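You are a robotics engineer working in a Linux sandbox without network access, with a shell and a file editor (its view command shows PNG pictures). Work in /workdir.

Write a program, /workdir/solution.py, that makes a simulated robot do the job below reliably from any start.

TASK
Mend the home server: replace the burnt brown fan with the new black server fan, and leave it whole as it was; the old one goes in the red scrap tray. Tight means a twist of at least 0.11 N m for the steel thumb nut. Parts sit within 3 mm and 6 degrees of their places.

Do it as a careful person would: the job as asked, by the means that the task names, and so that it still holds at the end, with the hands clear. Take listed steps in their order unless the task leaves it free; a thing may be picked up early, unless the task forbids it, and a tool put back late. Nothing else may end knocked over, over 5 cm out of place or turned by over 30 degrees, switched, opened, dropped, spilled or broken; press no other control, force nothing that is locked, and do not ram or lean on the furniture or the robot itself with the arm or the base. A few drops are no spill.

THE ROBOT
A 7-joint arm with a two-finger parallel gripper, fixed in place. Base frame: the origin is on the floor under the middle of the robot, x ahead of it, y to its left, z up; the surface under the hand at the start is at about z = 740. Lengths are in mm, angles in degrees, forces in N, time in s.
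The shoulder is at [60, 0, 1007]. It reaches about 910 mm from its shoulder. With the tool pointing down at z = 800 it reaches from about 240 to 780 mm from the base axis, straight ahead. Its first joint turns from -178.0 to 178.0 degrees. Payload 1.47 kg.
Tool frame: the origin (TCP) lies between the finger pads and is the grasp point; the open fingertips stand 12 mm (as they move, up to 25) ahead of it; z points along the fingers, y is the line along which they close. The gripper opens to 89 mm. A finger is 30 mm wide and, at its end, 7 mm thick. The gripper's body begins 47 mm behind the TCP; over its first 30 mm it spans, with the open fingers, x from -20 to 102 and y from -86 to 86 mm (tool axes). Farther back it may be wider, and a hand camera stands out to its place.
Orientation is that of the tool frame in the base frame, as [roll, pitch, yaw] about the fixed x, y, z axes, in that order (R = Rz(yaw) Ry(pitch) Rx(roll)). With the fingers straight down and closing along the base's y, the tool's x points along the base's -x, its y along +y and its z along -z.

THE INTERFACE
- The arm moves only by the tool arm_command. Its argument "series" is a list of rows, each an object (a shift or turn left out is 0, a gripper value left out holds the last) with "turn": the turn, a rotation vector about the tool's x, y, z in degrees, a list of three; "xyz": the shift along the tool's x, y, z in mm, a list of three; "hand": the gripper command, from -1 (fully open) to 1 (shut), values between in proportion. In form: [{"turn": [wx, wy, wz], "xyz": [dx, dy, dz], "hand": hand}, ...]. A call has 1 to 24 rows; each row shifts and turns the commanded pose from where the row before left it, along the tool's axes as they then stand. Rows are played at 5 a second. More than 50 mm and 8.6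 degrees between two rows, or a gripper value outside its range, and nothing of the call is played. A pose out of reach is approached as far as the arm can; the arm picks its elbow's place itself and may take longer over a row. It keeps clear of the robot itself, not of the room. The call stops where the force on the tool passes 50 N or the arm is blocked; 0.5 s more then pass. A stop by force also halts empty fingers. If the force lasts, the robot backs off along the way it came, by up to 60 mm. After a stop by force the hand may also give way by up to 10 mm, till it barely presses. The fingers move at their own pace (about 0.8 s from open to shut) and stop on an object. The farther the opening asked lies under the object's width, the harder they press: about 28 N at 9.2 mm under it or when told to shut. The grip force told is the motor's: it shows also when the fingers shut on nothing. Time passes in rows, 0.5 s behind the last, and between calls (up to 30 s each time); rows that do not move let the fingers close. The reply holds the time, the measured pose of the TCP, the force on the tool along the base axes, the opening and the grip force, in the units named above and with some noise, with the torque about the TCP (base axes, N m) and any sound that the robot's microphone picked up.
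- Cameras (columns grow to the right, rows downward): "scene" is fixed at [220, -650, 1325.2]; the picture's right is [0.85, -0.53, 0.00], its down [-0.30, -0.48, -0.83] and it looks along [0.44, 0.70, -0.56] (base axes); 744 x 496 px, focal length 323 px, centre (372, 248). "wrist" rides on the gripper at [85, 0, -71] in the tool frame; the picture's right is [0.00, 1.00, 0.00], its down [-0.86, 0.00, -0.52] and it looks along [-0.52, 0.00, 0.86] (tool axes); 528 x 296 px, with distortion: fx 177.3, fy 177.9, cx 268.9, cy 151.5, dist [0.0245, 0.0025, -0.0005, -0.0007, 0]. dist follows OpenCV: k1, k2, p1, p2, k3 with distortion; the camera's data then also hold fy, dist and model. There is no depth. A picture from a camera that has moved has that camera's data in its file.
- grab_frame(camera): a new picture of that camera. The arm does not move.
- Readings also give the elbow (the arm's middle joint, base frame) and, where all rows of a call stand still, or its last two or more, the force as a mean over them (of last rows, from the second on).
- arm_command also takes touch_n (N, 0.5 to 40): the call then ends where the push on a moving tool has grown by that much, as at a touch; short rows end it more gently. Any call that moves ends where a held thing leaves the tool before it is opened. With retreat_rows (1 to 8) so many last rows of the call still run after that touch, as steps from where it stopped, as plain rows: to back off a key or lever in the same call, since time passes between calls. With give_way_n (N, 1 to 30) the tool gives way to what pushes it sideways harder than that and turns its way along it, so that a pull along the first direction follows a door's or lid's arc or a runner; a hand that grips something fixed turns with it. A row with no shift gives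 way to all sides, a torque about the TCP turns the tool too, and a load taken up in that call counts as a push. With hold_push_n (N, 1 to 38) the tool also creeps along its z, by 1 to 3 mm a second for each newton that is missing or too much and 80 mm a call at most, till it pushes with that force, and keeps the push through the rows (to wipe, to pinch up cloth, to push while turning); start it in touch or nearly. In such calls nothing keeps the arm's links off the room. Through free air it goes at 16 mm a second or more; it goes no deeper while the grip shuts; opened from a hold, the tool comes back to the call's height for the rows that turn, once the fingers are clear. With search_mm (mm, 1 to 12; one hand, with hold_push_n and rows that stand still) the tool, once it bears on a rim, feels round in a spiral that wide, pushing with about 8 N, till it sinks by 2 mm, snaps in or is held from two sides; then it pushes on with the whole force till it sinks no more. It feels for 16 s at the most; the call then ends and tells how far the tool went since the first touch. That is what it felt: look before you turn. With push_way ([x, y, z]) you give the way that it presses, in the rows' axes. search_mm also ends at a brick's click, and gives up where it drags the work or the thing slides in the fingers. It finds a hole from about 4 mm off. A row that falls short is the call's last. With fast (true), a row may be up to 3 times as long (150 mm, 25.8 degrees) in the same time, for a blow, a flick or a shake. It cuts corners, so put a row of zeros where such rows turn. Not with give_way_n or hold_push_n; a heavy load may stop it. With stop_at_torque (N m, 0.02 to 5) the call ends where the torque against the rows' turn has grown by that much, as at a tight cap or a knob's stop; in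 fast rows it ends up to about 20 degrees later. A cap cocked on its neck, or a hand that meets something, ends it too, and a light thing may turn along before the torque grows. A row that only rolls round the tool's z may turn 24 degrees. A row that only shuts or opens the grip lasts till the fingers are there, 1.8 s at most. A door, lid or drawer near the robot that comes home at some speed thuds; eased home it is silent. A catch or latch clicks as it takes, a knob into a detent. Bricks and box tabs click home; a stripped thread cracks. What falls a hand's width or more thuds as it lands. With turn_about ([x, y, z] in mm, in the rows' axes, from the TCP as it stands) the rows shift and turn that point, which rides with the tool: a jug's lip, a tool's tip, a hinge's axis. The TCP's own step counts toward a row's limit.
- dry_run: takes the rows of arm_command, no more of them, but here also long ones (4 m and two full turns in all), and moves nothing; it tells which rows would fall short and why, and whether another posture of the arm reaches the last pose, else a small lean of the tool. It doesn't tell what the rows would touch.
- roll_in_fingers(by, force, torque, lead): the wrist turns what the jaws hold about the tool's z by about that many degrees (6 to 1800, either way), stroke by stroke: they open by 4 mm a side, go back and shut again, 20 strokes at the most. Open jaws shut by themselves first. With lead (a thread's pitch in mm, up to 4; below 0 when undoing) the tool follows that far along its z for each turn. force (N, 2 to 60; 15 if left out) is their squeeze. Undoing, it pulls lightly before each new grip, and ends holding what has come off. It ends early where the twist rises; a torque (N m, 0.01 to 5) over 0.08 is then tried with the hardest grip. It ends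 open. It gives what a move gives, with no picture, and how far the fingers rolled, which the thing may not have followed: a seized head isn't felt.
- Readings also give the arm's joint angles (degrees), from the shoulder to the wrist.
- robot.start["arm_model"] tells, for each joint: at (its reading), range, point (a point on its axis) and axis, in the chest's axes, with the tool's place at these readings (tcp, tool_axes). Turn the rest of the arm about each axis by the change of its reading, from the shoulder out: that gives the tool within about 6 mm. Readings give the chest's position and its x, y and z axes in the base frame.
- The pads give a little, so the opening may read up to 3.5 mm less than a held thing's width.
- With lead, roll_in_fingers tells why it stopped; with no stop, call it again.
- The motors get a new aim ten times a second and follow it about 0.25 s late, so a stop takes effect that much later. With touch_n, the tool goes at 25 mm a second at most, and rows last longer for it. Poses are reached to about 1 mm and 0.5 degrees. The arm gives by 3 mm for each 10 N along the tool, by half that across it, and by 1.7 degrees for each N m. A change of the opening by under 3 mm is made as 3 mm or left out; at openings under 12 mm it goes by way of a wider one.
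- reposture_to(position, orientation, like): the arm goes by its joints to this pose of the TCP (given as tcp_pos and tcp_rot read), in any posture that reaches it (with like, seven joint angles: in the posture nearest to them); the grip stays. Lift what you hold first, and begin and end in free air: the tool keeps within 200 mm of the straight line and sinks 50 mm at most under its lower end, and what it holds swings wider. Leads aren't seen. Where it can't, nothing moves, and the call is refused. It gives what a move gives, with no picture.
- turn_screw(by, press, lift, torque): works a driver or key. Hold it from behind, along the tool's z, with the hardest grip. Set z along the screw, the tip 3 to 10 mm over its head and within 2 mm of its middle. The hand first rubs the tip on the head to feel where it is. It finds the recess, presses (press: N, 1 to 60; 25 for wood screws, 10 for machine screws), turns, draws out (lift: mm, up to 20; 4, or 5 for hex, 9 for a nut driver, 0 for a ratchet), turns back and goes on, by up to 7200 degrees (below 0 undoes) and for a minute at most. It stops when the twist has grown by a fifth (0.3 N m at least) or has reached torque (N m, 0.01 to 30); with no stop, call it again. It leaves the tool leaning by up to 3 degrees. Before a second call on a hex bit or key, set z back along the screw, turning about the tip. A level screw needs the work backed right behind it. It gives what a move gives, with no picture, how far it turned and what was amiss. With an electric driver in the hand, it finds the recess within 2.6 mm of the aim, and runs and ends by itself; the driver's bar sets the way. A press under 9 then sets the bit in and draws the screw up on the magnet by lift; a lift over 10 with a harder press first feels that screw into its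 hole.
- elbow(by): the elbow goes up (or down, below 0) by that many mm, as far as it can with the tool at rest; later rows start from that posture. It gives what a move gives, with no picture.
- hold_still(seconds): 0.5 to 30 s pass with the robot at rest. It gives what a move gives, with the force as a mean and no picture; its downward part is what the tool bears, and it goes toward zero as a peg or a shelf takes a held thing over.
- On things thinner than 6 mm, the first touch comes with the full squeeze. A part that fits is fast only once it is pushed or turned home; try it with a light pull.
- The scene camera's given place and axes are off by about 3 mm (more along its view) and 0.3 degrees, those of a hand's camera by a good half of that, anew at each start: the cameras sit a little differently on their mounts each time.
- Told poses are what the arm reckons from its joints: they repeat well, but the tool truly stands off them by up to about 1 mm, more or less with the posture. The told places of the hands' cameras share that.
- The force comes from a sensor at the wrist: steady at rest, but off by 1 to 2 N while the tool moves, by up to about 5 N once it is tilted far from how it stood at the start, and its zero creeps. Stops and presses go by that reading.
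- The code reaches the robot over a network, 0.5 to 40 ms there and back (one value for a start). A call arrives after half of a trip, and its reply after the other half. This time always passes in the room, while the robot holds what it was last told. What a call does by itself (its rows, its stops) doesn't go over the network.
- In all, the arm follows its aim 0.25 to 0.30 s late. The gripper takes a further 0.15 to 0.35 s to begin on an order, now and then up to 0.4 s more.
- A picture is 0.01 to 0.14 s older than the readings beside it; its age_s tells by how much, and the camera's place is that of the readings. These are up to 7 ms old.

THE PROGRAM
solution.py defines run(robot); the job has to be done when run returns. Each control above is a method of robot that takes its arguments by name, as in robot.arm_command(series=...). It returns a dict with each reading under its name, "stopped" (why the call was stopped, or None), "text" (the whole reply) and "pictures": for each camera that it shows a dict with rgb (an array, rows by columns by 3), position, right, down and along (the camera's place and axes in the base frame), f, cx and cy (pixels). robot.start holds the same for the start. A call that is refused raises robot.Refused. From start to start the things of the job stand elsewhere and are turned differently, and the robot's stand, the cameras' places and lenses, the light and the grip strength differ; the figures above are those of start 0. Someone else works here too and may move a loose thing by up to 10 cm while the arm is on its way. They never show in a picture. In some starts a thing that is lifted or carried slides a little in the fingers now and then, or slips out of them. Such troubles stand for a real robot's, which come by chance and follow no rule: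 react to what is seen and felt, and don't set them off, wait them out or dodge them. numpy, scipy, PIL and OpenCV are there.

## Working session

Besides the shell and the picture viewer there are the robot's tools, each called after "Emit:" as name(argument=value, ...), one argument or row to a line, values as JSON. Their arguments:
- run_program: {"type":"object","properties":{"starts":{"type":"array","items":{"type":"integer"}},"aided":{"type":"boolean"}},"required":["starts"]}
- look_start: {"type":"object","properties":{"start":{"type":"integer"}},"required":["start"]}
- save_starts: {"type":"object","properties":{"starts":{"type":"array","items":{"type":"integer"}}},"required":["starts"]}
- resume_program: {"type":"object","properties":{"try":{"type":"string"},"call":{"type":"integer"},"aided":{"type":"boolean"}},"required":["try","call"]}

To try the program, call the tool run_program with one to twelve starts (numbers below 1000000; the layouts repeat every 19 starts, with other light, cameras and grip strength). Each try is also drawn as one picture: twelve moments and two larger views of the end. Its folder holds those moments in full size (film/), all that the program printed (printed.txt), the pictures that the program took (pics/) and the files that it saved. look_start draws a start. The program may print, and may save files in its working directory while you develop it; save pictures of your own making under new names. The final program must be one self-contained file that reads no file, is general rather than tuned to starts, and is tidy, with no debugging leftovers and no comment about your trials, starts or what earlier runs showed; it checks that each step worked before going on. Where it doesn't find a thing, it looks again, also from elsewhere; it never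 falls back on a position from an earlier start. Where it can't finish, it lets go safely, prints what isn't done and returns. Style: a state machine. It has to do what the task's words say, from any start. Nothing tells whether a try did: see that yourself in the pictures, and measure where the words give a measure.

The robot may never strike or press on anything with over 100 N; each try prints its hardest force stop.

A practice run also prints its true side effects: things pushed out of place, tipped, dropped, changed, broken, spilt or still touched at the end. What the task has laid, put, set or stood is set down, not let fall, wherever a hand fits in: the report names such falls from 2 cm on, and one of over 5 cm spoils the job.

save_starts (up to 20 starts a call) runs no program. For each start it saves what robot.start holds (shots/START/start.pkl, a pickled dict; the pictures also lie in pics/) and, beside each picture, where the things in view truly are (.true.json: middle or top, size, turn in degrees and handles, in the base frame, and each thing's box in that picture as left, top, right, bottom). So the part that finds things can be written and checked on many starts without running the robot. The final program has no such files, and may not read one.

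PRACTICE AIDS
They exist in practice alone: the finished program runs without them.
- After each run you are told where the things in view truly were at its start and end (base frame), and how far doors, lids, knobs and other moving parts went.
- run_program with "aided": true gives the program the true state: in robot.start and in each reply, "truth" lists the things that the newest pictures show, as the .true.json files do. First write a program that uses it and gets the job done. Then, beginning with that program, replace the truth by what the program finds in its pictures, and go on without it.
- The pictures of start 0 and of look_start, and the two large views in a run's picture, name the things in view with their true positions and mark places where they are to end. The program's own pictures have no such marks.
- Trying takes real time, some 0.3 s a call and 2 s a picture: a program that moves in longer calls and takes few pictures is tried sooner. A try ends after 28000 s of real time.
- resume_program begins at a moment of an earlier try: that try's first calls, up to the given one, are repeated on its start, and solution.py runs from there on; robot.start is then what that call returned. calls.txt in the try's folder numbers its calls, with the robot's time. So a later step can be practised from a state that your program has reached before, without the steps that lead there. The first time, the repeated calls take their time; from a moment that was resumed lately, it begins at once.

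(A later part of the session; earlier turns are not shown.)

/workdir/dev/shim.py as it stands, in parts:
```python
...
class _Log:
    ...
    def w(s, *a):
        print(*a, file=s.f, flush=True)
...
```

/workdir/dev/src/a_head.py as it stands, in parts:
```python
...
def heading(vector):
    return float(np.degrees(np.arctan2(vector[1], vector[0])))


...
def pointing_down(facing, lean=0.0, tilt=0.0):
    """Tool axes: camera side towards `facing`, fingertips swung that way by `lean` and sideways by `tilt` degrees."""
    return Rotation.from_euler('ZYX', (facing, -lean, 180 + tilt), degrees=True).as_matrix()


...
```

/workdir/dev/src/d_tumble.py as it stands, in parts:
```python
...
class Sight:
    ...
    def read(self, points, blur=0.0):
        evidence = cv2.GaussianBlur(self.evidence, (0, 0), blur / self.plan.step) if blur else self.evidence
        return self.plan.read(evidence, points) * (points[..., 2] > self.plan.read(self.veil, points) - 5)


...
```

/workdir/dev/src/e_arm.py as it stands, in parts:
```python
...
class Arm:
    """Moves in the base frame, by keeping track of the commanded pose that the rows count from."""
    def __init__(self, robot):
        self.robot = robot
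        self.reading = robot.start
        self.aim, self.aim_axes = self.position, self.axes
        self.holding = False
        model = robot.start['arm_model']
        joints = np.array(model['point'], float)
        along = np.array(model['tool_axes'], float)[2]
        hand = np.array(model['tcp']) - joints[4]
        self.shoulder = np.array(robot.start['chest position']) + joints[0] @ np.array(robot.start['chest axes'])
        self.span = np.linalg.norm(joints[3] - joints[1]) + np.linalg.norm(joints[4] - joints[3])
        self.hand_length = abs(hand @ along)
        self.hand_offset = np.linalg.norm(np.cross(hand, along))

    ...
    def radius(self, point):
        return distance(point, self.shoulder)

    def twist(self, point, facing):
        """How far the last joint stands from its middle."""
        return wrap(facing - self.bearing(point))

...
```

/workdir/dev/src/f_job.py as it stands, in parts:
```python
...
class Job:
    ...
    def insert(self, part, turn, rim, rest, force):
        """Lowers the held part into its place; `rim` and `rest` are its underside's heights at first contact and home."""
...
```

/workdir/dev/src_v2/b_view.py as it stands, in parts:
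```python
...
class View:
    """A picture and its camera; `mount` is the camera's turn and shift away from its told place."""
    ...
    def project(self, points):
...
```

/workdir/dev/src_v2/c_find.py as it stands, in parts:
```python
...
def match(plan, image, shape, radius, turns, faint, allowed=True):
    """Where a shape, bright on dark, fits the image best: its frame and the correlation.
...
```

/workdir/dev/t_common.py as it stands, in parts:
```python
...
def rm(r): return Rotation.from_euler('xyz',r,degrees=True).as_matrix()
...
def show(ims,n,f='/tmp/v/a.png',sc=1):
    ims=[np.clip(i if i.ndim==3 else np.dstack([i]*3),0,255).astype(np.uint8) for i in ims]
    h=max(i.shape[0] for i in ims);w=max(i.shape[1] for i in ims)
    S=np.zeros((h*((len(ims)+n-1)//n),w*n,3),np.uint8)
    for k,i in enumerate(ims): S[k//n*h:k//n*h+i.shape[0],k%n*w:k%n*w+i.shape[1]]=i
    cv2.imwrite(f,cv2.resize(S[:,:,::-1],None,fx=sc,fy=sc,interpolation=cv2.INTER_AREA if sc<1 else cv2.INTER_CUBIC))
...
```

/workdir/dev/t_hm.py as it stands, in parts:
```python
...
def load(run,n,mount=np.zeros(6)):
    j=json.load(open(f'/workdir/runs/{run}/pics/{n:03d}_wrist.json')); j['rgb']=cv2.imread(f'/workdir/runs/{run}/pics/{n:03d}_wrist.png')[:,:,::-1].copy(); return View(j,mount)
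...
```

```bash
cd /workdir/dev; cat build.sh; cat shim.py; cat exp_nut.py; cat t_hm.py | head -60; cat t_common.py; cat ed.py; cat rec.py; cat ana.py; cat t_plan.py; ls /workdir /workdir/runs | head -150
```

```text
#!/bin/sh
cd /workdir/dev
if [ "$1" = final ]; then cat src/*.py > ../solution.py; else cat src/*.py shim.py > ../solution.py; fi
python -m py_compile ../solution.py && wc -l ../solution.py


# ======== development logging (not part of the final program) ========
import pickle as _pk, traceback as _tb, time as _time
_SKIP = ('time_s', 'tcp_pos', 'tcp_rot', 'force', 'wrist_torque', 'grip_width', 'finger_force', 'joint angles', 'elbow',
         'chest position', 'chest axes', 'mean force', 'truth', "joints allow a turn about the tool's z of")
_DROP = {'*': 0.6}; _SEED = 0
class _Log:
    def __init__(s, r):
        s._r = r; s.start = r.start; s.Refused = r.Refused; s.n = 0; s.f = open('log.txt', 'w'); s.truth = {}; s.t = 0; s.recent = []; s.now = []
    def last_truth(s, part):
        key = {'burnt fan': 'burnt', 'new fan': 'black', 'bar': 'blue fan bar'}.get(part.name, 'thumb nut')
        return [(t['centre'], t['yaw'], t['tilt']) for t in s.now if key in t['name'] and 'centre' in t]
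    def w(s, *a):
        print(*a, file=s.f, flush=True)
    def __getattr__(s, name):
        def call(**kw):
            s.n += 1
            l = getattr(s._r, name)(**kw)
            if name == 'grab_frame':
                out = []; s.recent = s.recent[-3:] + [l.get('truth') or []]; s.now = list({(t['name'], tuple(t.get('centre', ()))): t for x in s.recent for t in x}.values())
                for t in l.get('truth') or []:
                    if 'centre' in t and 'leaf' not in t['name']:
                        v = (tuple(t['centre']), t['yaw'], t['tilt'])
                        if v not in s.truth.setdefault(t['name'], [])[-(3 if 'black' in t['name'] else 2 if 'nut' in t['name'] else 1):]:
                            s.truth[t['name']].append(v); out.append('%s %s y%s t%s' % (t['name'], [int(x) for x in v[0]], v[1], v[2]))
                s.w(s.n, 'PIC', ' ; '.join(out))
            else:
                s.t = l['time_s']
                extra = [x for x in l['text'].split('\n') if x.split(':')[0] not in _SKIP]
                s.w(s.n, name[:4], len(kw.get('series', ())), {k: v for k, v in kw.items() if k not in ('series', 'position', 'like', 'orientation')} or '',
                    't', l['time_s'], l['tcp_pos'], l['tcp_rot'], 'F', l['force'], 'T', l['wrist_torque'][2], 'w', l['grip_width'], l['finger_force'],
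                    'J', [round(x) for x in l['joint angles'][2:3] + l['joint angles'][4:]], 'e', (np.array(l['tcp_pos']) - s.job.arm.aim).round(1).tolist(), ' / '.join(extra)[:260])
            return l
        return call
def _fmt(x):
    if isinstance(x, Frame): return 'F(%.1f,%.1f,%.2f)' % (*x.origin, x.yaw)
    if isinstance(x, Pose): return 'P(%.1f,%.1f,%.1f,f%.1f,l%.0f,t%.0f)' % (*x.point, x.z, x.facing, x.lean, x.tilt)
    if isinstance(x, Body): return 'B(%.1f,%.1f,%.1f tilt%.0f x%s z%s)' % (*x.centre, np.degrees(np.arccos(np.clip(x.axes[2, 2], -1, 1))), x.axes[:, 0].round(2).tolist(), x.axes[:, 2].round(2).tolist())
    if isinstance(x, np.ndarray): return str(x.round(2).tolist())
    if isinstance(x, (tuple, list)): return '(' + ','.join(map(_fmt, x)) + ')'
    if isinstance(x, float): return '%.2f' % x
    if isinstance(x, Part): return x.name
    return getattr(x, '__name__', None) or (str(x) if isinstance(x, (int, str, bool, type(None))) else type(x).__name__)
def run(robot):
    r = _Log(robot); g = globals()
    def traced(f, name):
        def t(*a, **k):
            try:
                v = f(*a, **k)
            except Exception as e:
                r.w('  !', name, type(e).__name__, e); raise
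            r.w('  >', name, '=', _fmt(v)); return v
        t.__name__ = name
        return t
    def state(f, name):
        def t(self):
            r.w('== %s %s call %d t %s' % (name, self.part and self.part.name, r.n, r.t))
            if name not in ('choose',):
                d = {k: v for k, v in self.__dict__.items() if k in ('mount', 'table_z', 'server', 'tray', 'air')}
                r.w('   ', {k: _fmt(v) for k, v in d.items() if k != 'mount' or name == 'undo_nut'})
            return f(self)
        t.__name__ = name
        return t
    for n in ('find_nut', 'find_fan', 'find_bar', 'find_tray', 'find_clamped_bars', 'calibrate'): g[n] = traced(g[n], n)
    Likeness.best = traced(Likeness.best, 'like')
    for n in ('offset_in_hand', 'clear_parking', 'grasp_for', 'tray_pose', 'touch_top', 'comes_free', 'spot'):
        if hasattr(Job, n): setattr(Job, n, traced(getattr(Job, n), n))
    for n in ('find_server', 'calibrate', 'recover', 'park', 'fetch', 'undo_nut', 'lift_bar', 'pull_fan', 'scrap_fan', 'fit_fan', 'fit_bar', 'fit_nut', 'tighten_nut', 'inspect', 'give_up', 'memorise', 'search_nearby', 'search_server', 'search_table', 'shift', 'unwind'):
        setattr(Job, n, state(getattr(Job, n), n))
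    _fb, _lr, _sd = find_body, Job.lower_round, Job.set_down
    def fb(sights, skin, xy, levels):
        b = _fb(sights, skin, xy, levels)
        q = b and [float(e / a) for e, a in [agreement(sights, skin, b.centre[None], b.axes[None])]]
        r.w('  > find_body =', _fmt(b), q, 'true', r.last_truth(r.job.part))
        ims = []
        for s in sights:
            a = np.clip(s.plan.rgb, 0, 255).astype(np.uint8).copy(); e = np.dstack([(s.evidence * 127 + 128).astype(np.uint8)] * 3).copy()
            if b:
                c = s.plan.cells(b.points(skin)); h = cv2.convexHull(np.round(c).astype(np.int32))
                cv2.polylines(e, [h], True, (255, 0, 0)); m = np.clip(np.round(c.mean(0)).astype(int), 0, None); k = 70 if skin is not BAR.skin else 130
                a, e = (np.pad(i, ((k, 2 * k + 200), (k, 2 * k + 200), (0, 0)))[m[1]:m[1] + 2 * k, m[0]:m[0] + 2 * k] for i in (a, e))
            ims.append(np.vstack([a, e]))
        cv2.imwrite('fit_%03d.png' % r.n, np.hstack(ims)[:, :, ::-1])
        with open('fit_%03d.pkl' % r.n, 'wb') as f:
            _pk.dump(dict(part=r.job.part.name, xy=xy, levels=levels, truth=r.last_truth(r.job.part), views=[(v.picture, v.clear) for v in r.views[-4:]], mount=r.job.mount,
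                          sights=[dict(origin=s.plan.frame.origin, yaw=s.plan.frame.yaw, z=s.plan.z, middle=s.plan.middle, evidence=s.evidence.astype(np.float16), veil=s.veil.astype(np.int16)) for s in sights]), f)
        return b
    g['find_body'] = fb
    _sn = Job.snap; r.views = []
    def sn(self):
        v = _sn(self); r.views = r.views[-3:] + [v]; return v
    Job.snap = sn
    Job.lower_round = lambda self, pose, opening, **k: (r.w('  > lower_round', _fmt(pose), round(opening, 1)), _lr(self, pose, opening, **k))[1]
    Job.set_down = lambda self, pose, **k: (r.w('  > set_down', _fmt(pose)), _sd(self, pose, **k))[1]
    rng = np.random.default_rng(int(np.asarray(robot.start['pictures']['wrist']['rgb']).sum()) + _SEED)
    plan = {'k': None, 'done': set()}
    _nh, _pl = Job.now_holds, Arm.play
    def nh(self, hold, tries_left=0, **k):
        key = (self.part.name, tries_left > 0); plan['k'] = None
        if key not in plan['done'] and hold == self.part.kind.hold:
            plan['done'].add(key)
            if rng.random() < _DROP.get(self.part.name, _DROP['*']):
                plan['k'] = int(rng.integers(1, 26 if tries_left else 14))
        return _nh(self, hold, tries_left, **k)
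    def pl(self, way, opening=None, **limits):
        if self.holding and plan['k'] is not None and not limits and opening is None:
            if plan['k'] > len(way):
                plan['k'] -= len(way)
            else:
                k, plan['k'] = plan['k'], None
                _pl(self, way[:k]); self.holding = False
                p, ax = self.aim, self.aim_axes; rows = [(p, ax)]; angle = 0
                if p[2] > r.job.z(110) and rng.random() < 0.75:
                    angle = rng.uniform(20, 52); d = self.bearing(p) + rng.uniform(-75, 75); axis = -at(towards(d + 90), 0)
                    if r.job.part.kind is BAR:
                        axis = ax[:, 0] * np.sign(axis @ ax[:, 0])
                    rows = [(p, Rotation.from_rotvec(axis * angle * i / 7, degrees=True).as_matrix() @ ax) for i in range(1, 8)]
                    _pl(self, rows)
                r.w('INJECT', r.job.part.name, p.round(), 'tilt', round(angle))
                _pl(self, rows[-1:], 70); _pl(self, rows[::-1] + [(p, ax)], 0)
                raise Dropped
        return _pl(self, way, opening, **limits)
    Job.now_holds, Arm.play = nh, pl
    _print = print
    def p(*a, **k):
        if 'file' in k: return _print(*a, **k)
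        _print('[%d]' % r.n, *a); r.w('PRINT', *a)
    g['print'] = p
    r.job = Job(r)
    if '_experiment' in g: _experiment(r, rng)
    try:
        r.job.run()
    except Exception:
        _print(_tb.format_exc()[-900:]); r.w(_tb.format_exc())
    _print('calls', r.n, 't', r.t)

_DROP = {'*': 0}
def _experiment(r, rng):
    _park = Job.park
    def truth(j, near):
        c = [np.array(t['centre']) for t in r.now if 'thumb nut' in t['name'] and 'centre' in t and t['centre'][2] < 785]
        t = [t for t in r.now if 'thumb nut' in t['name'] and 'centre' in t and t['centre'][2] < 785]
        return t[-1]
    def pack(vs): return [(v.picture, v.clear) for v in vs]
    def park(j):
        _park(j); part = j.part; axes = np.eye(3); data = []
        _ps = Job.plan_shift; last = {}
        def ps(self):
            last['g'], last['goal'] = v = _ps(self); return v
        Job.plan_shift = ps
        point = part.frame.origin
        for k in range(9):
            part.place = 'lost'
            p = point + rng.uniform(-35, 35, 2)
            far = j.survey(Frame(p, j.arm.bearing(p) - 90), TRAVEL)
            t = truth(j, point); c = np.array(t['centre'], float)
            close = [j.look(j.lookout(c[:2], 72, j.arm.bearing(c) + tw), 60) for tw in (-100, 0, 100)]
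            r.w('PRINT sample', k, t['centre'], t['yaw'], t['tilt'], 'pred', axes[:, 2].round(2))
            data.append(dict(far=pack(far), close=pack(close), truth=t, axes=axes, point=p))
            with open('nuts.pkl', 'wb') as f:
                _pk.dump(dict(data=data, table=pack(j.table.views), server=(j.server.origin, j.server.yaw), z=j.table_z, mount=j.mount, tray=(j.tray.origin, j.tray.yaw)), f)
            if t['tilt'] < 30: axes = np.eye(3)
            elif t['tilt'] > 150: axes = np.diag([1., -1, -1])
            else: axes = Rotation.from_euler('ZY', (heading(axes[:, 2]), 90), degrees=True).as_matrix()
            want = -1 if k % 4 < 2 else 1
            Job.slant = lambda self, a: np.degrees(np.arccos(np.clip(want * a[2, 2], -1, 1)))
            part.body = Body(c, axes)
            j.shift()
            if j.arm.contorted() or k == 5: r.w('PRINT unwind', j.arm.contorted()); j.unwind()
            axes = last['goal'].axes @ last['g'].axes; point = last['goal'].point
        return None
    Job.park = park
from t_common import *
import re
def load(run,n,mount=np.zeros(6)):
    j=json.load(open(f'/workdir/runs/{run}/pics/{n:03d}_wrist.json')); j['rgb']=cv2.imread(f'/workdir/runs/{run}/pics/{n:03d}_wrist.png')[:,:,::-1].copy(); return View(j,mount)
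if __name__=='__main__':
    run='010_start32'
    log=open(f'/workdir/runs/{run}/log.txt').read()
    mount=np.array(eval(re.search(r"'mount': '(.*?)'",log)[1])); srv=Frame((559.9,138.6),-41.07); print(mount)
    ims=[]
    for n,z in ((244,743),(244,765),(249,743),(249,765)):
        V=load(run,n,mount); P=Plan(V,srv.moved(0,21),z,(150,125),0.4); im=P.rgb.copy()
        for u in range(-140,141,20):
            c=int((u/0.4)+P.middle[0]); im[:,c]=im[:,c]*0.6+np.array([100,100,0]); 
        for v in range(-100,141,20):
            r=int(((v-21)/0.4)+P.middle[1]); im[r]=im[r]*0.6+np.array([100,100,0])
        im=np.ascontiguousarray(im[::-1])
        for u in range(-140,141,40): cv2.putText(im,str(u),(int(u/0.4+P.middle[0]),12),0,0.45,(255,255,0))
        for v in range(-100,141,40): cv2.putText(im,str(v),(0,int(-(v-21)/0.4+P.middle[1])),0,0.45,(255,255,0))
        print(n,srv.local(V.position),V.position[2]-740)
        ims.append(im)
    show(ims,2)
def pic(run,call,mount=np.zeros(6)):
    calls=[int(l.split()[0]) for l in open(f'/workdir/runs/{run}/log.txt') if ' PIC' in l[:9]]
    fs=sorted(glob.glob(f'/workdir/runs/{run}/pics/*_wrist.png'))[1:]
    return load(run,int(os.path.basename(fs[calls.index(call)])[:3]),mount)
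import glob,pickle,json,sys,os,numpy as np,cv2
import types
sol=types.ModuleType('sol'); sys.modules['sol']=sol
exec(''.join(open(f).read() for f in sorted(glob.glob('/workdir/dev/src/*.py'))),sol.__dict__)
from sol import *
def rm(r): return Rotation.from_euler('xyz',r,degrees=True).as_matrix()
def L(path,mount=np.zeros(6)):
    d=pickle.load(open('/workdir/runs/'+path+'.pkl','rb')); V=View(d['pic'],mount); V.hide_fingers(np.array(d['tcp_pos']),rm(d['tcp_rot']),d['w']); V.d=d; return V
def truth(V,name): return [t for t in V.d['truth'] if name in t['name'] and 'centre' in t]
def show(ims,n,f='/tmp/v/a.png',sc=1):
    ims=[np.clip(i if i.ndim==3 else np.dstack([i]*3),0,255).astype(np.uint8) for i in ims]
    h=max(i.shape[0] for i in ims);w=max(i.shape[1] for i in ims)
    S=np.zeros((h*((len(ims)+n-1)//n),w*n,3),np.uint8)
    for k,i in enumerate(ims): S[k//n*h:k//n*h+i.shape[0],k%n*w:k%n*w+i.shape[1]]=i
    cv2.imwrite(f,cv2.resize(S[:,:,::-1],None,fx=sc,fy=sc,interpolation=cv2.INTER_AREA if sc<1 else cv2.INTER_CUBIC))
STS=(2,4,5,6,8,13,15,17)
np.set_printoptions(precision=2,suppress=True,linewidth=200)
def sub(f,a,b):
    f='/workdir/dev/src/'+f; s=open(f).read(); assert s.count(a)==1,(f,s.count(a),a); open(f,'w').write(s.replace(a,b))
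def between(f,a,b,new):
    f='/workdir/dev/src/'+f; s=open(f).read(); assert s.count(a)==1,(f,s.count(a),a); i=s.index(a); j=s.index(b,i); open(f,'w').write(s[:i]+new+s[j:])
"""rec.py RUN [from to] : recovery summary, or every line between two calls"""
import sys,re
L=open('/workdir/runs/'+sys.argv[1]+'/log.txt').read().split('\n'); n=0; st=''
for l in L:
    m=re.match(r'(\d+) ',l)
    if m: n=int(m[1])
    if len(sys.argv)>2:
        if int(sys.argv[2])<=n<=int(sys.argv[3]) and not l.startswith('    {'):
            l=re.sub(r' t [\d.]+ \[',' [',l); l=re.sub(r'; the commanded pose.*| \(the readings.*| J \[.*?\]| T [-\d.]+','',l); print(l[:230])
        continue
    if l.startswith('=='): st=l.split()[1]
    if l.startswith(('INJECT','PRINT','  > find_body','Traceback')) or st=='shift' and l.startswith(('  > lower','  > set_down')): print(n,st[:13],l.strip()[:230].replace('.0,',',').replace('.0]',']').replace('.0)',')'))
import re,sys,glob,numpy as np
for d in sys.argv[1:]:
    L=open(d+'/log.txt').read().split('\n'); st=''; tcp=None; srv=None; out=[]; held=False
    for l in L:
        if l.startswith('=='): st=' '.join(l.split()[1:-4]); continue
        m=re.match(r'(\d+) (\w+) .* t [\d.]+ \[(.*?)\] \[(.*?)\] .* w ([\d.]+) ([\d.]+)',l)
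        if m:
            tcp=np.array(eval(m[3])); held=float(m[6])>5
            if "'touch_n': 3" in l and not st.startswith(('calib','tighten')): out.append(f'{st}: down at {tcp[2]}')
            if 'stopped' in l and 'touch_n' not in l and 'stop_at' not in l and 'hold_push' not in l: out.append('STOP '+l[:6]+l[l.index('stopped'):])
        m=re.search(r'like = \(F\((.*?)\)',l)
        if m: srv=np.array(eval(m[1]))
        m=re.search(r'find_fan = F\((.*?)\)',l)
        if m and st.startswith(('pull_fan','fit_fan')) and not held:
            f=np.array(eval(m[1])); a=np.radians(srv[2]); e=f[:2]-srv[:2]; out.append('arrow u%.1f v%.1f'%(e@[np.cos(a),np.sin(a)],e@[-np.sin(a),np.cos(a)]))
        if ' PIC ' in l and held:
            for nm,c,y,t in re.findall(r'(\w+) \[(.*?)\] y([-\d.]+) t([\d.]+)',l):
                c=np.array(eval(c))
                if np.hypot(*(c-tcp)[:2])<25 and abs(c[2]-tcp[2])<45: out.append(f'{nm}@{st.split()[0]} {(c-tcp).round().astype(int).tolist()}'+(f' tilt{t}' if float(t) else ''))
    print(d,'; '.join(out)); print()
from t_hm import *
import time
class R:
    Refused=KeyError
    start=pickle.load(open('/workdir/shots/13/start.pkl','rb'))
j=Job(R()); j.table_z=739.9; j.server=Frame((559.9,138.6),-41.07); j.mount=np.array([-0.08,-0.04,-0.02,-0.08,-0.51,0.99])
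vs=[load('010_start32',n,j.mount) for n in (247,249,252)]
t=time.time(); j.table=Table(vs,j.server,j.table_z); j.tray=j.seek_tray()
for p in j.parts: p.place='lost'
def P(p): return 'P(%.1f,%.1f,%.1f,f%.0f,l%.0f,t%.0f)'%(*p.point,p.z-j.table_z,p.facing,p.lean,p.tilt)
def plan(part,centre,axes):
    j.part=part; part.body=Body(np.array(centre,float),axes); t=time.time()
    try:
        g,goal=j.plan_shift(); print(part.name,np.round(centre),'slant %.0f'%j.slant(axes),P(g.pose),'w%.0f/%.0f cost %.0f skew %.0f'%(g.width,g.opening,g.cost,g.skew),'->',P(goal),'slant %.0f'%j.slant(goal.axes@g.axes),'%.1fs'%(time.time()-t))
    except Failed as e: print(part.name,e)
E_=lambda *a:Rotation.from_euler('ZYX',a,degrees=True).as_matrix()
S=lambda u,v,h:at(j.server.point(u,v),739.9+h)
if __name__=='__main__':
    plan(j.new_fan,(608,57,773),E_(-131,0,77))
    plan(j.new_fan,S(200,0,14),E_(10,0,90))
    plan(j.new_fan,S(200,0,20),E_(10,90,0))
    plan(j.new_fan,S(200,0,20),E_(10,180,0))
    plan(j.nuts[0],S(170,-30,10),E_(10,90,0))
    plan(j.nuts[0],S(50,-32,10),E_(10,0,0))
    plan(j.nuts[0],S(50,-32,14),E_(10,90,0))
    plan(j.nuts[0],S(50,32,10),E_(10,0,0))
    plan(j.nuts[0],S(115,0,10),E_(10,0,0))
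    plan(j.nuts[0],S(-45,90,12),E_(10,0,0))
    for yaw in (40,5,-40,95,140,220): plan(j.bar,S(230,0,7),E_(yaw,0,94))
    plan(j.bar,S(220,0,8.5),E_(40,0,180))
    plan(j.bar,S(220,0,8.5),E_(40,0,0))
    plan(j.bar,S(0,-30,40),E_(-31,10,30))
    plan(j.bar,S(0,-30,38),E_(-31,0,90))
/workdir:
__pycache__
dev
pics
runs
shots
solution.py
start0
summ.py

/workdir/runs:
002_start1
003_start9
004_start9
005_start9
006_start9
007_start13
007_start15
007_start17
007_start2
007_start4
007_start5
007_start6
007_start8
008_start1
008_start12
008_start3
008_start5
008_start6
008_start8
009_start3
010_start19
010_start21
010_start23
010_start26
010_start29
010_start30
010_start32
010_start33
010_start34
010_start35
010_start36
010_start37
011_start40
011_start42
011_start44
011_start46
011_start48
011_start51
012_start2
012_start5
012_start9
013_start17
013_start2
013_start5
013_start9
```

```bash
cd /workdir/dev; cat /tmp/n.py; cat > t_nuts.py <<'E'
from t_hm import *
D=[]
for f in sorted(glob.glob('/workdir/runs/*/nuts.pkl')):
    d=pickle.load(open(f,'rb'))
    for k,s in enumerate(d['data']):
        s.update(run=f.split('/')[-2],k=k,z=d['z'],mount=d['mount'],env=d); D.append(s)
def views(s,key):
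    out=[]
    for p,c in s[key]:
        v=View(p,s['mount']); v.clear=c; out.append(v)
    return out
if __name__=='__main__':
    for s in D: print(s['run'],s['k'],s['truth']['centre'],s['truth']['tilt'],s['axes'][:,2].round(2))
E
python t_nuts.py
```

```text
import sys; sys.path.insert(0,'/workdir/dev')
from t_hm import *
ims=[]
for run,n,p in eval(sys.argv[1]):
    V=pic(run,n); c=V.project(np.array(p,float)); x,y=c.astype(int); k=24; im=np.pad(V.rgb,((400,400),(400,400),(0,0)))[y+400-k:y+400+k,x+400-k:x+400+k]; ims.append(cv2.resize(im,(300,300),interpolation=cv2.INTER_CUBIC))
show(ims,5)
012_start2 0 [389.0, 392.0, 746.0] 0 [0. 0. 1.]
012_start2 1 [332.0, 369.0, 749.0] 90 [0.63 0.75 0.17]
012_start2 2 [321.0, 345.0, 746.0] 180 [ 0.1   0.14 -0.98]
012_start5 0 [196.0, 465.0, 746.0] 0 [0. 0. 1.]
012_start9 0 [316.0, 467.0, 746.0] 0 [0. 0. 1.]
013_start17 0 [164.0, 400.0, 746.0] 0 [0. 0. 1.]
013_start17 1 [147.0, 397.0, 749.0] 90 [-0.85 -0.5   0.17]
013_start17 2 [136.0, 404.0, 749.0] 90 [-0.15 -0.09 -0.98]
013_start17 3 [125.0, 395.0, 749.0] 90 [-0.03 -0.17  0.98]
013_start17 4 [125.0, 393.0, 749.0] 90 [-0.03 -0.17  0.98]
013_start17 5 [117.0, 403.0, 749.0] 90 [-0.14 -0.1  -0.98]
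013_start17 6 [114.0, 427.0, 749.0] 90 [ 0.1  -0.14 -0.98]
013_start17 7 [126.0, 394.0, 749.0] 90 [-0.02 -0.17  0.98]
013_start2 0 [669.0, 131.0, 746.0] 0 [0. 0. 1.]
013_start2 1 [617.0, 54.0, 746.0] 180 [-0.53 -0.83  0.17]
013_start2 2 [615.0, 49.0, 746.0] 180 [-0.  0. -1.]
013_start2 3 [610.0, 46.0, 749.0] 90 [ 0.63  0.76 -0.17]
013_start5 0 [196.0, 465.0, 746.0] 0 [0. 0. 1.]
013_start9 0 [317.0, 467.0, 746.0] 0 [0. 0. 1.]
```

```bash
cd /workdir/dev; cat > /tmp/c.py <<'E'
import sys; sys.path.insert(0,'/workdir/dev')
from t_nuts import *
ims=[]
for i in (0,2,5,14,15,1,6,7,16):
    s=D[i]; c=np.array(s['truth']['centre'])
    for V in views(s,'close')+views(s,'far'):
        p=V.project(c); x,y=p.astype(int); k=22
        im=np.pad(V.rgb,((400,400),(400,400),(0,0)))[y+400-k:y+400+k,x+400-k:x+400+k]
        im=cv2.resize(im,(170,170),interpolation=cv2.INTER_CUBIC); cv2.putText(im,'%d t%d'%(i,s['truth']['tilt']),(2,14),0,0.5,(255,255,0)); ims.append(im)
show(ims,7)
E
python /tmp/c.py && echo ok
```

```text
ok
```

View /tmp/v/a.png

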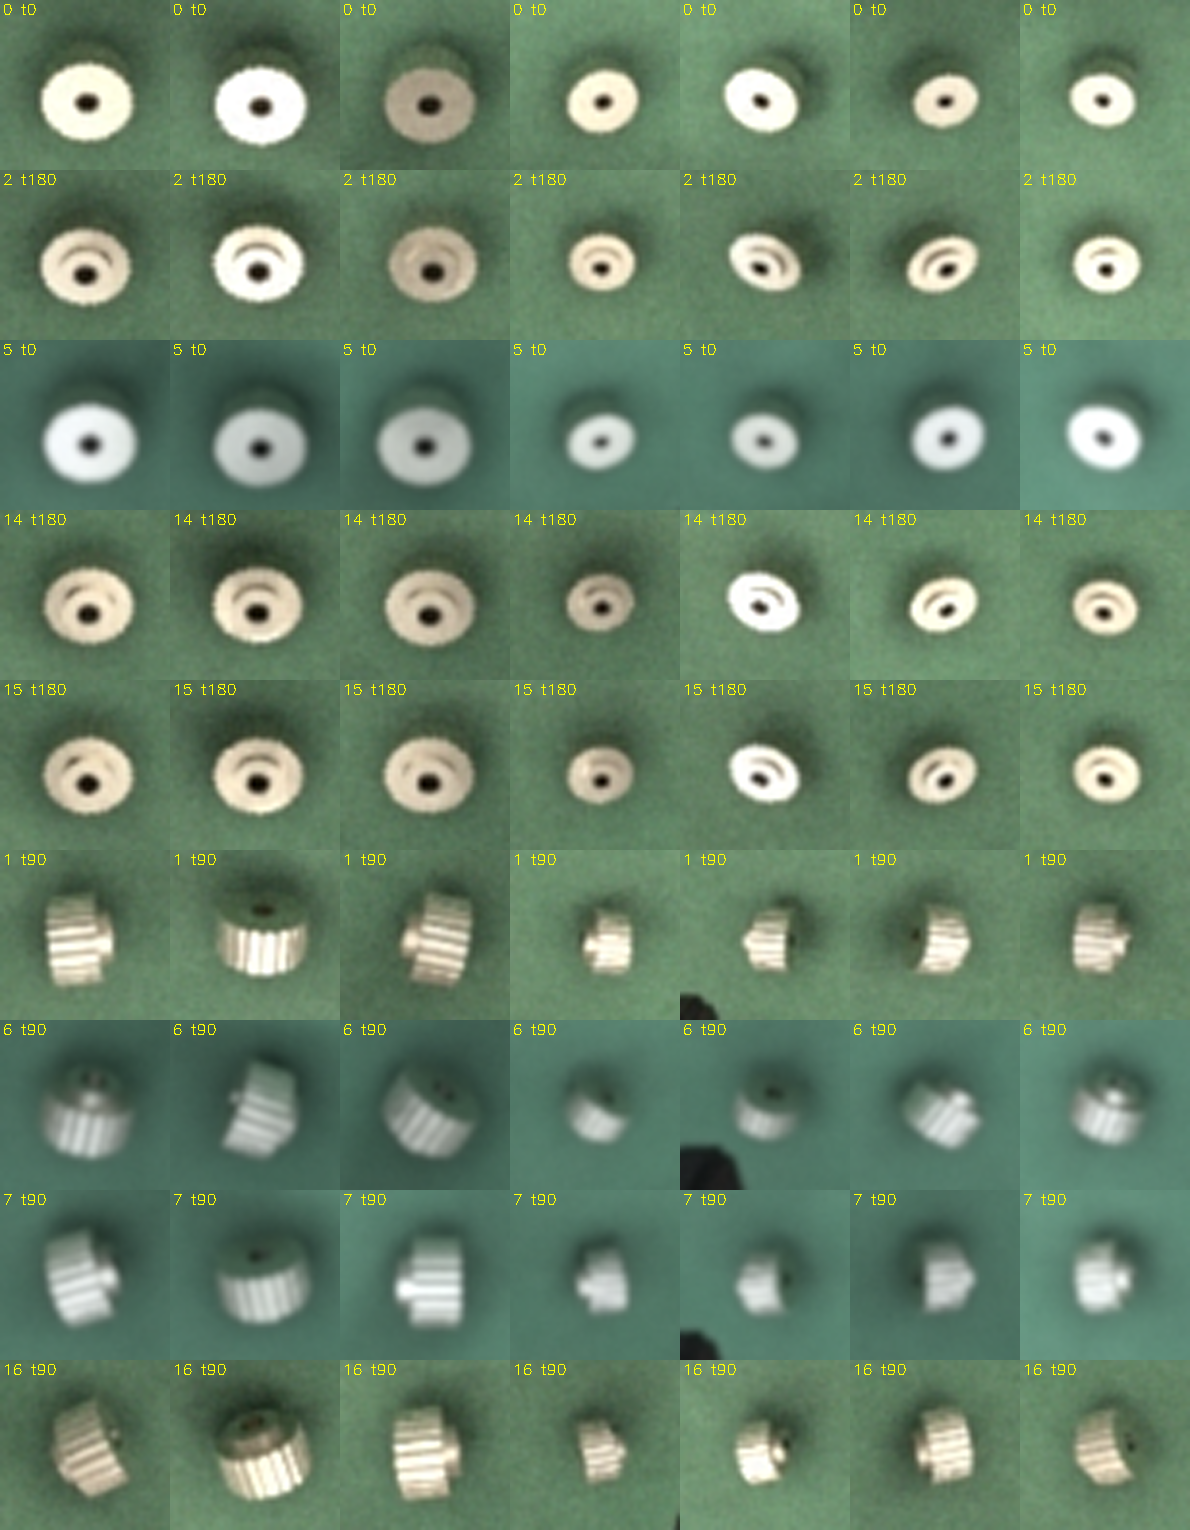

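```bash
cd /workdir/dev; cat > /tmp/k.py <<'E'
import sys; sys.path.insert(0,'/workdir/dev')
from t_common import *
import re
st=pickle.load(open('/workdir/shots/13/start.pkl','rb')); m=st['arm_model']
for k,v in m.items(): print(k,np.array(v).round(3).tolist() if not isinstance(v,str) else v)
class R: start=st
A=Arm(R); print(A.span,A.hand_length,A.hand_offset,A.shoulder)
P=np.array(m['point']); X=np.array(m['axis'])
L1,L2=np.linalg.norm(P[3]-P[1]),np.linalg.norm(P[4]-P[3]); kink=np.arccos(abs((P[4]-P[3])@X[4])/L2); print(L1,L2,np.degrees(kink))
def model(p,ax,sh):
    z=ax[:,2]; fl=p-A.hand_length*z-sh; f=fl/np.linalg.norm(fl)
    for _ in range(6):
        e=f-(f@z)*z; e/=np.linalg.norm(e); w=fl-A.hand_offset*e; d=np.linalg.norm(w); r=np.hypot(*w[:2])
        a=np.arctan2(w[2],r)-np.arccos(np.clip((d*d+L2*L2-L1*L1)/(2*d*L2),-1,1))-kink
        f=np.r_[w[:2]/r*np.cos(a),np.sin(a)]
    n=np.cross(f,z); side=np.r_[-w[1],w[0],0]/r
    return np.degrees([np.arctan2(np.cross(side,n)@f,side@n),np.arccos(f@z),np.arctan2(e@ax[:,1],e@ax[:,0])]),d,r
if __name__=='__main__':
  for f in sorted(glob.glob('/workdir/runs/01[123]*/log.txt')):
    n=int(f.split('start')[1].split('/')[0]); 
    sh=A.shoulder; last=None
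    for l in open(f):
        k=re.match(r'(\d+) \w+ .* t [\d.]+ (\[.*?\]) (\[.*?\]) .* J (\[.*?\])',l)
        if not k: continue
        p,r,J=map(eval,k.groups()[1:]); ax=rm(r)
        if ax[2,2]>-0.8 and (last is None or np.abs(np.subtract(J,last)).max()>12) or int(k[1]) in (30,):
            j,d,rr=model(np.array(p),ax,sh); last=J
            print(f.split('/')[-2],k[1],'r%.0f z%.0f lean%.0f tw%.0f'%(A.radius(p),p[2],np.degrees(np.arccos(-ax[2,2])),A.twist(p,heading(ax[:,0]))),J,j.round(),'d%.0f r%.0f'%(d,rr), 'STOP' if 'blocked' in l else '')
E
python /tmp/k.py | cut -c1-260 | head -120
```

```text
at [-92.43, -50.51, 45.71, 122.6, 33.81, 96.47, 124.95]
range [[-175.0, 175.0], [-116.0, 118.0], [-175.0, 175.0], [-3.0, 181.0], [-175.0, 175.0], [-95.0, 178.0], [-175.0, 175.0]]
point [[60.0, 0.0, 0.0], [60.0, 0.0, 0.0], [69.6, 225.9, 186.4], [106.2, 201.0, 214.6], [332.2, -47.5, 316.8], [332.2, -47.5, 316.8], [375.7, -109.7, 219.7]]
axis [[0.0, 0.0, 1.0], [0.999, -0.042, 0.0], [0.033, 0.771, 0.636], [0.717, 0.425, -0.552], [0.569, -0.815, 0.111], [0.82, 0.573, 0.001], [-0.0, 0.002, -1.0]]Traceback (most recent call last):
  File "/tmp/k.py", line 5, in <module>
    for k,v in m.items(): print(k,np.array(v).round(3).tolist() if not isinstance(v,str) else v)
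                                  ~~~~~~~~~~~~~~~~~^^^
numpy._core._exceptions._UFuncOutputCastingError: Cannot cast ufunc 'multiply' output from dtype('float64') to dtype('bool') with casting rule 'same_kind'
```

```bash
cd /workdir/dev; sed -i 's/^for k,v in m.items.*$//' /tmp/k.py; python /tmp/k.py | cut -c1-200 | head -130
```

```text
648.7410484719185 246.79845 75.98781338309323 [  60.      0.09 1007.1 ]
297.63837118221164 351.1026772897068 12.741434690056781
011_start40 30 r538 z860 lean0 tw108 [-39.6, -120.9] [ -0.  50. 107.] d473 r462 
011_start40 180 r471 z860 lean46 tw87 [-77.4, -49.2] [-133.    7. -106.] d357 r349 
011_start40 200 r498 z860 lean55 tw1 [-43.1, -56.8] [51. 79. 49.] d483 r481 
011_start42 30 r571 z860 lean0 tw119 [8.1, -116.4] [  0.  54. 119.] d506 r496 
011_start42 370 r579 z807 lean45 tw101 [14.8, -128.5] [ 41.  79. 134.] d569 r569 
011_start44 30 r661 z860 lean0 tw73 [12.8, -68.0] [-0. 65. 73.] d593 r585 
011_start44 298 r608 z860 lean55 tw4 [-46.2, 21.0] [-54.  79. -37.] d562 r561 
011_start44 314 r582 z860 lean48 tw61 [20.2, -119.3] [ 67.  51. 123.] d463 r460 
011_start46 30 r570 z860 lean0 tw100 [2.5, -99.1] [  0.  54. 100.] d505 r495 
011_start46 249 r664 z860 lean46 tw-80 [22.8, -0.5] [73. 13. 22.] d507 r504 
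011_start46 268 r568 z860 lean58 tw-43 [-74.1, 84.7] [ -97.   44. -136.] d410 r409 
011_start46 273 r568 z860 lean58 tw-43 [-53.6, 136.2] [ -96.   44. -136.] d411 r410 
011_start46 289 r568 z860 lean58 tw-45 [-73.6, 80.9] [ -95.   45. -136.] d412 r411 
011_start46 294 r568 z860 lean58 tw-44 [-56.3, 134.5] [ -95.   45. -136.] d412 r411 
011_start48 30 r521 z860 lean0 tw86 [11.1, -83.1] [-0. 49. 86.] d456 r445 
011_start51 30 r518 z859 lean0 tw124 [5.6, -122.0] [  0.  49. 124.] d453 r442 
011_start51 270 r420 z876 lean42 tw-29 [61.2, 104.4] [ -91.   20. -117.] d274 r264 
011_start51 271 r411 z876 lean58 tw-72 [103.6, 131.9] [ -65.   68. -142.] d350 r346 
011_start51 272 r411 z785 lean58 tw-72 [130.5, 144.6] [ -71.   63. -155.] d361 r360 
011_start51 276 r411 z860 lean58 tw-72 [154.0, 143.0] [ -66.   67. -145.] d350 r349 
012_start2 30 r539 z860 lean0 tw107 [-6.4, -109.4] [  0.  51. 107.] d475 r464 
012_start2 122 r500 z860 lean53 tw-9 [55.7, -32.8] [-153.   17. -162.] d351 r345 
012_start2 123 r498 z792 lean58 tw-21 [41.3, -25.5] [-142.   40. -164.] d334 r333 
012_start2 155 r444 z861 lean58 tw-4 [60.0, -29.3] [-172.   26. -175.] d280 r276 
012_start2 184 r444 z806 lean58 tw-0 [43.4, -31.2] [-179.   37. -180.] d276 r275 
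012_start5 30 r563 z860 lean0 tw65 [5.2, -63.3] [ 0. 53. 65.] d497 r487 
012_start5 125 r534 z861 lean58 tw-8 [-1.8, -1.6] [-162.   23. -168.] d365 r362 
012_start9 30 r565 z860 lean0 tw98 [13.3, -93.1] [-0. 53. 98.] d500 r490 
012_start9 126 r507 z860 lean58 tw-3 [69.1, -51.6] [-173.   24. -175.] d341 r338 
012_start9 128 r508 z766 lean58 tw-3 [52.3, -50.7] [-175.   39. -178.] d342 r339 
012_start9 130 r507 z860 lean58 tw-3 [68.5, -50.3] [-173.   24. -175.] d341 r338 
013_start17 30 r467 z860 lean0 tw85 [-2, 0, 46, -85] [ 0. 46. 85.] d404 r392 
013_start17 125 r407 z861 lean58 tw-49 [16, -88, 53, 144] [ -88.   53. -144.] d279 r277 
013_start17 127 r407 z767 lean58 tw-49 [10, -100, 57, 162] [ -99.   54. -163.] d304 r300 
013_start17 153 r406 z860 lean58 tw-47 [56, -89, 47, 144] [ -91.   52. -144.] d274 r271 
013_start17 154 r407 z806 lean58 tw-47 [55, -102, 63, 154] [ -98.   52. -156.] d286 r286 
013_start17 176 r402 z860 lean43 tw-48 [47, -69, 30, 122] [ -76.   38. -126.] d278 r271 
013_start17 177 r402 z792 lean58 tw-48 [56, -103, 69, 156] [ -97.   54. -159.] d290 r289 
013_start17 181 r402 z860 lean58 tw-48 [61, -86, 47, 144] [ -89.   53. -144.] d274 r271 
013_start17 205 r387 z792 lean58 tw-2 [0, 2, -86, 1] [-178.   44. -180.] d219 r218 
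013_start17 209 r387 z860 lean58 tw-2 [2, 3, -69, 0] [-177.   26. -178.] d222 r217 
013_start17 238 r414 z860 lean58 tw-45 [27, -93, 49, 144] [ -93.   51. -144.] d278 r275 
013_start17 240 r414 z767 lean58 tw-45 [22, -106, 59, 162] [-105.   53. -163.] d302 r298 
013_start17 266 r414 z860 lean58 tw46 [9, 92, 51, -144] [ 92.  51. 144.] d280 r277 
013_start17 268 r415 z767 lean58 tw46 [9, 103, 51, -164] [103.  53. 163.] d304 r300 
013_start17 291 r421 z792 lean58 tw45 [77, 38, -6, -125] [102.  52. 158.] d300 r299 
013_start17 295 r421 z860 lean58 tw45 [93, 44, 4, -117] [ 93.  51. 144.] d284 r282 
013_start17 324 r386 z792 lean58 tw2 [97, 173, 46, -155] [175.  44. 179.] d217 r216 
013_start17 325 r386 z769 lean58 tw2 [114, 176, 51, -155] [175.  50. 179.] d221 r217 
013_start17 327 r386 z788 lean58 tw2 [100, 174, 47, -156] [176.  45. 179.] d218 r216 
013_start17 328 r386 z860 lean58 tw2 [62, 161, 31, -138] [174.  26. 176.] d222 r217 
013_start2 30 r538 z860 lean0 tw108 [-7, 3, 51, -110] [ -0.  51. 108.] d474 r464 
013_start2 123 r499 z792 lean58 tw-21 [-33, -145, 33, 175] [-142.   39. -165.] d335 r334 
013_start2 127 r499 z860 lean58 tw-20 [-25, -136, 29, 156] [-135.   31. -154.] d329 r326 
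013_start2 158 r507 z860 lean45 tw-52 [-30, -68, 37, 121] [ -73.   42. -123.] d381 r377 
013_start2 160 r507 z769 lean45 tw-52 [-32, -76, 27, 137] [ -86.   39. -140.] d395 r395 
013_start2 258 r557 z860 lean58 tw52 [5, 85, 50, -135] [ 86.  52. 135.] d419 r418 
013_start2 260 r557 z766 lean58 tw52 [4, 92, 50, -148] [ 93.  51. 147.] d436 r433 
013_start2 312 r557 z860 lean58 tw45 [-9, 96, 48, -136] [ 94.  46. 137.] d404 r403 
013_start2 314 r557 z766 lean58 tw45 [-8, 105, 51, -149] [103.  48. 150.] d422 r419 
013_start2 339 r557 z860 lean58 tw-45 [-72, 16, 2, 65] [ -94.   46. -137.] d405 r404 
013_start5 30 r562 z860 lean0 tw65 [5, -2, 53, -64] [ 0. 53. 66.] d497 r487 
013_start5 127 r535 z860 lean58 tw-53 [-36, -78, 42, 135] [ -86.   53. -137.] d401 r400 
013_start5 128 r534 z806 lean58 tw-53 [-20, -86, 45, 145] [ -90.   52. -145.] d409 r408 
013_start9 30 r564 z860 lean0 tw98 [13, -7, 53, -93] [-0. 53. 98.] d498 r488 
013_start9 126 r508 z860 lean58 tw42 [17, 98, 42, -142] [100.  45. 141.] d354 r353 
013_start9 128 r507 z766 lean58 tw42 [13, 108, 43, -159] [110.  48. 157.] d374 r370 
```

```bash
cd /workdir/dev; cat > /tmp/k2.py <<'E'
exec(open('/tmp/k.py').read().split("if __name__")[0])
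for lean in (-30,-22,22,35,45,58):
  print('lean',lean)
  for r in (420,480,540,600,660,720,780):
    row=''
    for tw in (0,20,40,60,80,100,120,140):
        js=[model(np.array([60+r,0,z]),pointing_down(tw,l),A.shoulder) for z,l in ((770,lean),(860,lean),(860,lean*.66),(860,lean*.33))]
        j=np.abs([x[0] for x in js]); d=max(x[1] for x in js[:2]); rr=min(x[2] for x in js)
        row+=' |%4.0f%4.0f%4.0f%4.0f'%(j[:,0].max(),j[:,1].min(),j[:,2].max(),rr) if d<641 else ' |      far       '
    print(r,row)
E
python /tmp/k2.py
```

```text
648.7410484719185 246.79845 75.98781338309323 [  60.      0.09 1007.1 ]
297.63837118221164 351.1026772897068 12.741434690056781
lean -30
420  |   0  57   0 388 |   8  56  16 385 |  17  54  33 378 |  27  51  49 368 |  37  48  67 354 |  50  40  86 340 |  67  30 106 311 |  87  19 128 281
480  |   0  61   0 448 |   8  60  17 445 |  17  58  33 438 |  26  55  50 427 |  35  50  68 414 |  47  43  87 399 |  62  31 107 368 |  79  20 129 339
540  |   0  66   0 508 |   8  65  17 505 |  16  63  34 498 |  25  59  52 487 |  33  54  69 474 |  44  46  88 459 |  56  34 108 425 |  70  21 131 395
600  |      far        |      far        |  16  70  35 558 |  24  66  53 547 |  31  60  71 533 |  40  51  90 517 |  50  37 110 481 |  60  23 132 450
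660  |      far        |      far        |      far        |      far        |  29  69  73 593 |  37  57  92 576 |  44  41 112 538 |  50  26 133 506
720  |      far        |      far        |      far        |      far        |      far        |  33  68  95 634 |  38  48 114 595 |  41  31 135 563
780  |      far        |      far        |      far        |      far        |      far        |      far        |      far        |  32  41 137 620
lean -22
420  |   0  54   0 376 |   7  53  17 374 |  15  52  34 369 |  23  49  52 361 |  32  43  70 351 |  42  34  89 340 |  53  25 110 313 |  63  15 132 288
480  |   0  57   0 436 |   7  56  17 434 |  14  55  35 429 |  22  52  53 421 |  29  47  71 411 |  38  37  90 399 |  47  27 111 372 |  55  17 133 347
540  |   0  62   0 496 |   7  61  18 494 |  13  59  35 489 |  20  57  54 481 |  27  52  72 471 |  34  42  91 458 |  41  31 112 430 |  46  20 134 405
600  |   0  69   0 556 |   6  68  18 554 |  13  66  36 549 |  19  63  55 540 |  25  58  73 530 |  31  47  93 517 |  36  35 113 488 |  38  24 134 463
660  |      far        |      far        |      far        |      far        |  23  67  75 590 |  28  54  94 576 |  31  41 114 546 |  31  29 135 521
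720  |      far        |      far        |      far        |      far        |      far        |  24  66  97 634 |  26  50 116 604 |  25  37 137 580
780  |      far        |      far        |      far        |      far        |      far        |      far        |      far        |      far       
lean 22
420  |   0  11 180 257 |  30  11 144 269 |  63  15 105 288 |  53  25 112 313 |  42  34 123 340 |  32  43 134 351 |  23  49 145 361 |  15  52 156 369
480  |   0  12 180 317 |  27  11 115 327 |  55  17  94 347 |  47  27 106 372 |  38  37 118 399 |  29  47 130 411 |  22  52 142 421 |  14  55 154 429
540  |  12   2   5 377 |  36  10  71 386 |  46  20  84 405 |  41  31 100 430 |  34  42 113 458 |  27  52 126 471 |  20  57 139 481 |  13  59 152 489
600  |   0   8   0 437 |  31  14  50 445 |  38  24  75 463 |  36  35  93 488 |  31  47 108 517 |  25  58 122 530 |  19  63 136 541 |  13  66 150 549
660  |   0  15   0 497 |  23  20  41 504 |  31  29  68 521 |  31  41  87 546 |  28  54 103 576 |  23  67 117 590 |      far        |      far       
720  |   0  24   0 557 |  17  28  35 563 |  25  37  61 580 |  26  50  81 604 |  24  66  96 634 |      far        |      far        |      far       
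780  |   0  36   0 617 |  12  40  30 623 |      far        |      far        |      far        |      far        |      far        |      far       
lean 35
420  | 180   7 180 253 | 126  10 149 267 |  97  24 137 279 |  73  34 136 311 |  54  43 139 340 |  40  48 144 357 |  28  53 151 372 |  18  56 160 384
480  | 177   3 180 313 | 109  11 147 325 |  90  23 130 336 |  69  35 129 367 |  52  46 133 399 |  38  51 140 416 |  28  56 148 432 |  18  60 157 444
540  |   0   3 180 373 |  81  11 146 383 |  82  23 121 392 |  64  36 122 423 |  49  49 128 459 |  37  55 135 476 |  27  61 144 491 |  18  65 154 504
600  |   0  10 180 433 |  57  12 138 439 |  73  24 110 446 |  58  39 115 479 |  45  54 122 518 |  35  61 129 535 |  26  67 138 551 |      far       
660  |   2   3 180 456 |  47  13 114 480 |  63  26  99 500 |  52  42 107 534 |  42  59 115 576 |  33  70 122 595 |      far        |      far       
720  |  38   5  38 516 |  48  14  75 531 |  53  30  87 555 |  46  48  98 590 |  38  70 105 634 |      far        |      far        |      far       
780  |   0  10   0 576 |  36  20  52 587 |  42  37  74 611 |      far        |      far        |      far        |      far        |      far       
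lean 45
420  | 180   6 180 283 | 141  10 161 276 | 107  24 151 276 |  80  37 147 311 |  60  44 147 340 |  44  50 150 361 |  31  56 154 381 |  20  60 161 396
480  | 180   4 180 343 | 137  11 156 333 | 104  25 146 332 |  78  39 142 368 |  58  46 142 399 |  43  53 145 421 |  31  59 150 440 |  20  64 158 456
540  | 180   3 180 352 | 132  13 150 379 |  99  27 138 387 |  75  41 135 422 |  56  50 136 458 |  42  57 139 480 |  31  64 145 500 |  22  69 153 516
600  | 180   4 180 412 | 121  13 142 429 |  93  29 130 440 |  71  44 128 476 |  54  55 129 517 |  41  63 133 539 |      far        |      far       
660  |   3   1 180 472 | 100  14 136 484 |  85  30 120 493 |  66  47 119 530 |  51  62 122 577 |      far        |      far        |      far       
720  |   0  11 180 532 |  72  14 129 540 |  75  31 108 545 |  60  50 110 584 |  47  74 110 634 |      far        |      far        |      far       
780  |      far        |  56  16 101 577 |  63  34  94 597 |      far        |      far        |      far        |      far        |      far       
lean 58
420  | 180   4 180 251 | 144  11 172 248 | 112  27 164 269 |  85  36 158 311 |  63  45 155 342 |  47  53 154 368 |  34  60 157 393 |  23  65 162 412
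480  | 180   6 180 311 | 145  11 168 307 | 112  27 159 325 |  85  38 153 367 |  64  47 149 400 |  48  56 149 427 |  35  63 151 452 |  25  69 157 472
540  | 180  10 180 371 | 143  12 164 365 | 111  28 154 379 |  84  41 147 422 |  63  51 143 459 |  48  60 143 486 |  38  68 144 511 |      far       
600  | 180  16 180 431 | 141  13 159 421 | 108  29 147 433 |  82  45 140 476 |  62  55 136 517 |  49  66 135 545 |      far        |      far       
660  | 180  12 180 491 | 136  14 153 476 | 104  31 139 485 |  79  49 132 528 |  61  62 128 576 |      far        |      far        |      far       
720  | 180   4 180 507 | 128  17 143 529 |  97  34 130 537 |  74  54 123 580 |      far        |      far        |      far        |      far       
780  | 176   2 180 567 | 111  17 132 581 |  88  38 117 587 |  67  61 108 631 |      far        |      far        |      far        |      far       
```

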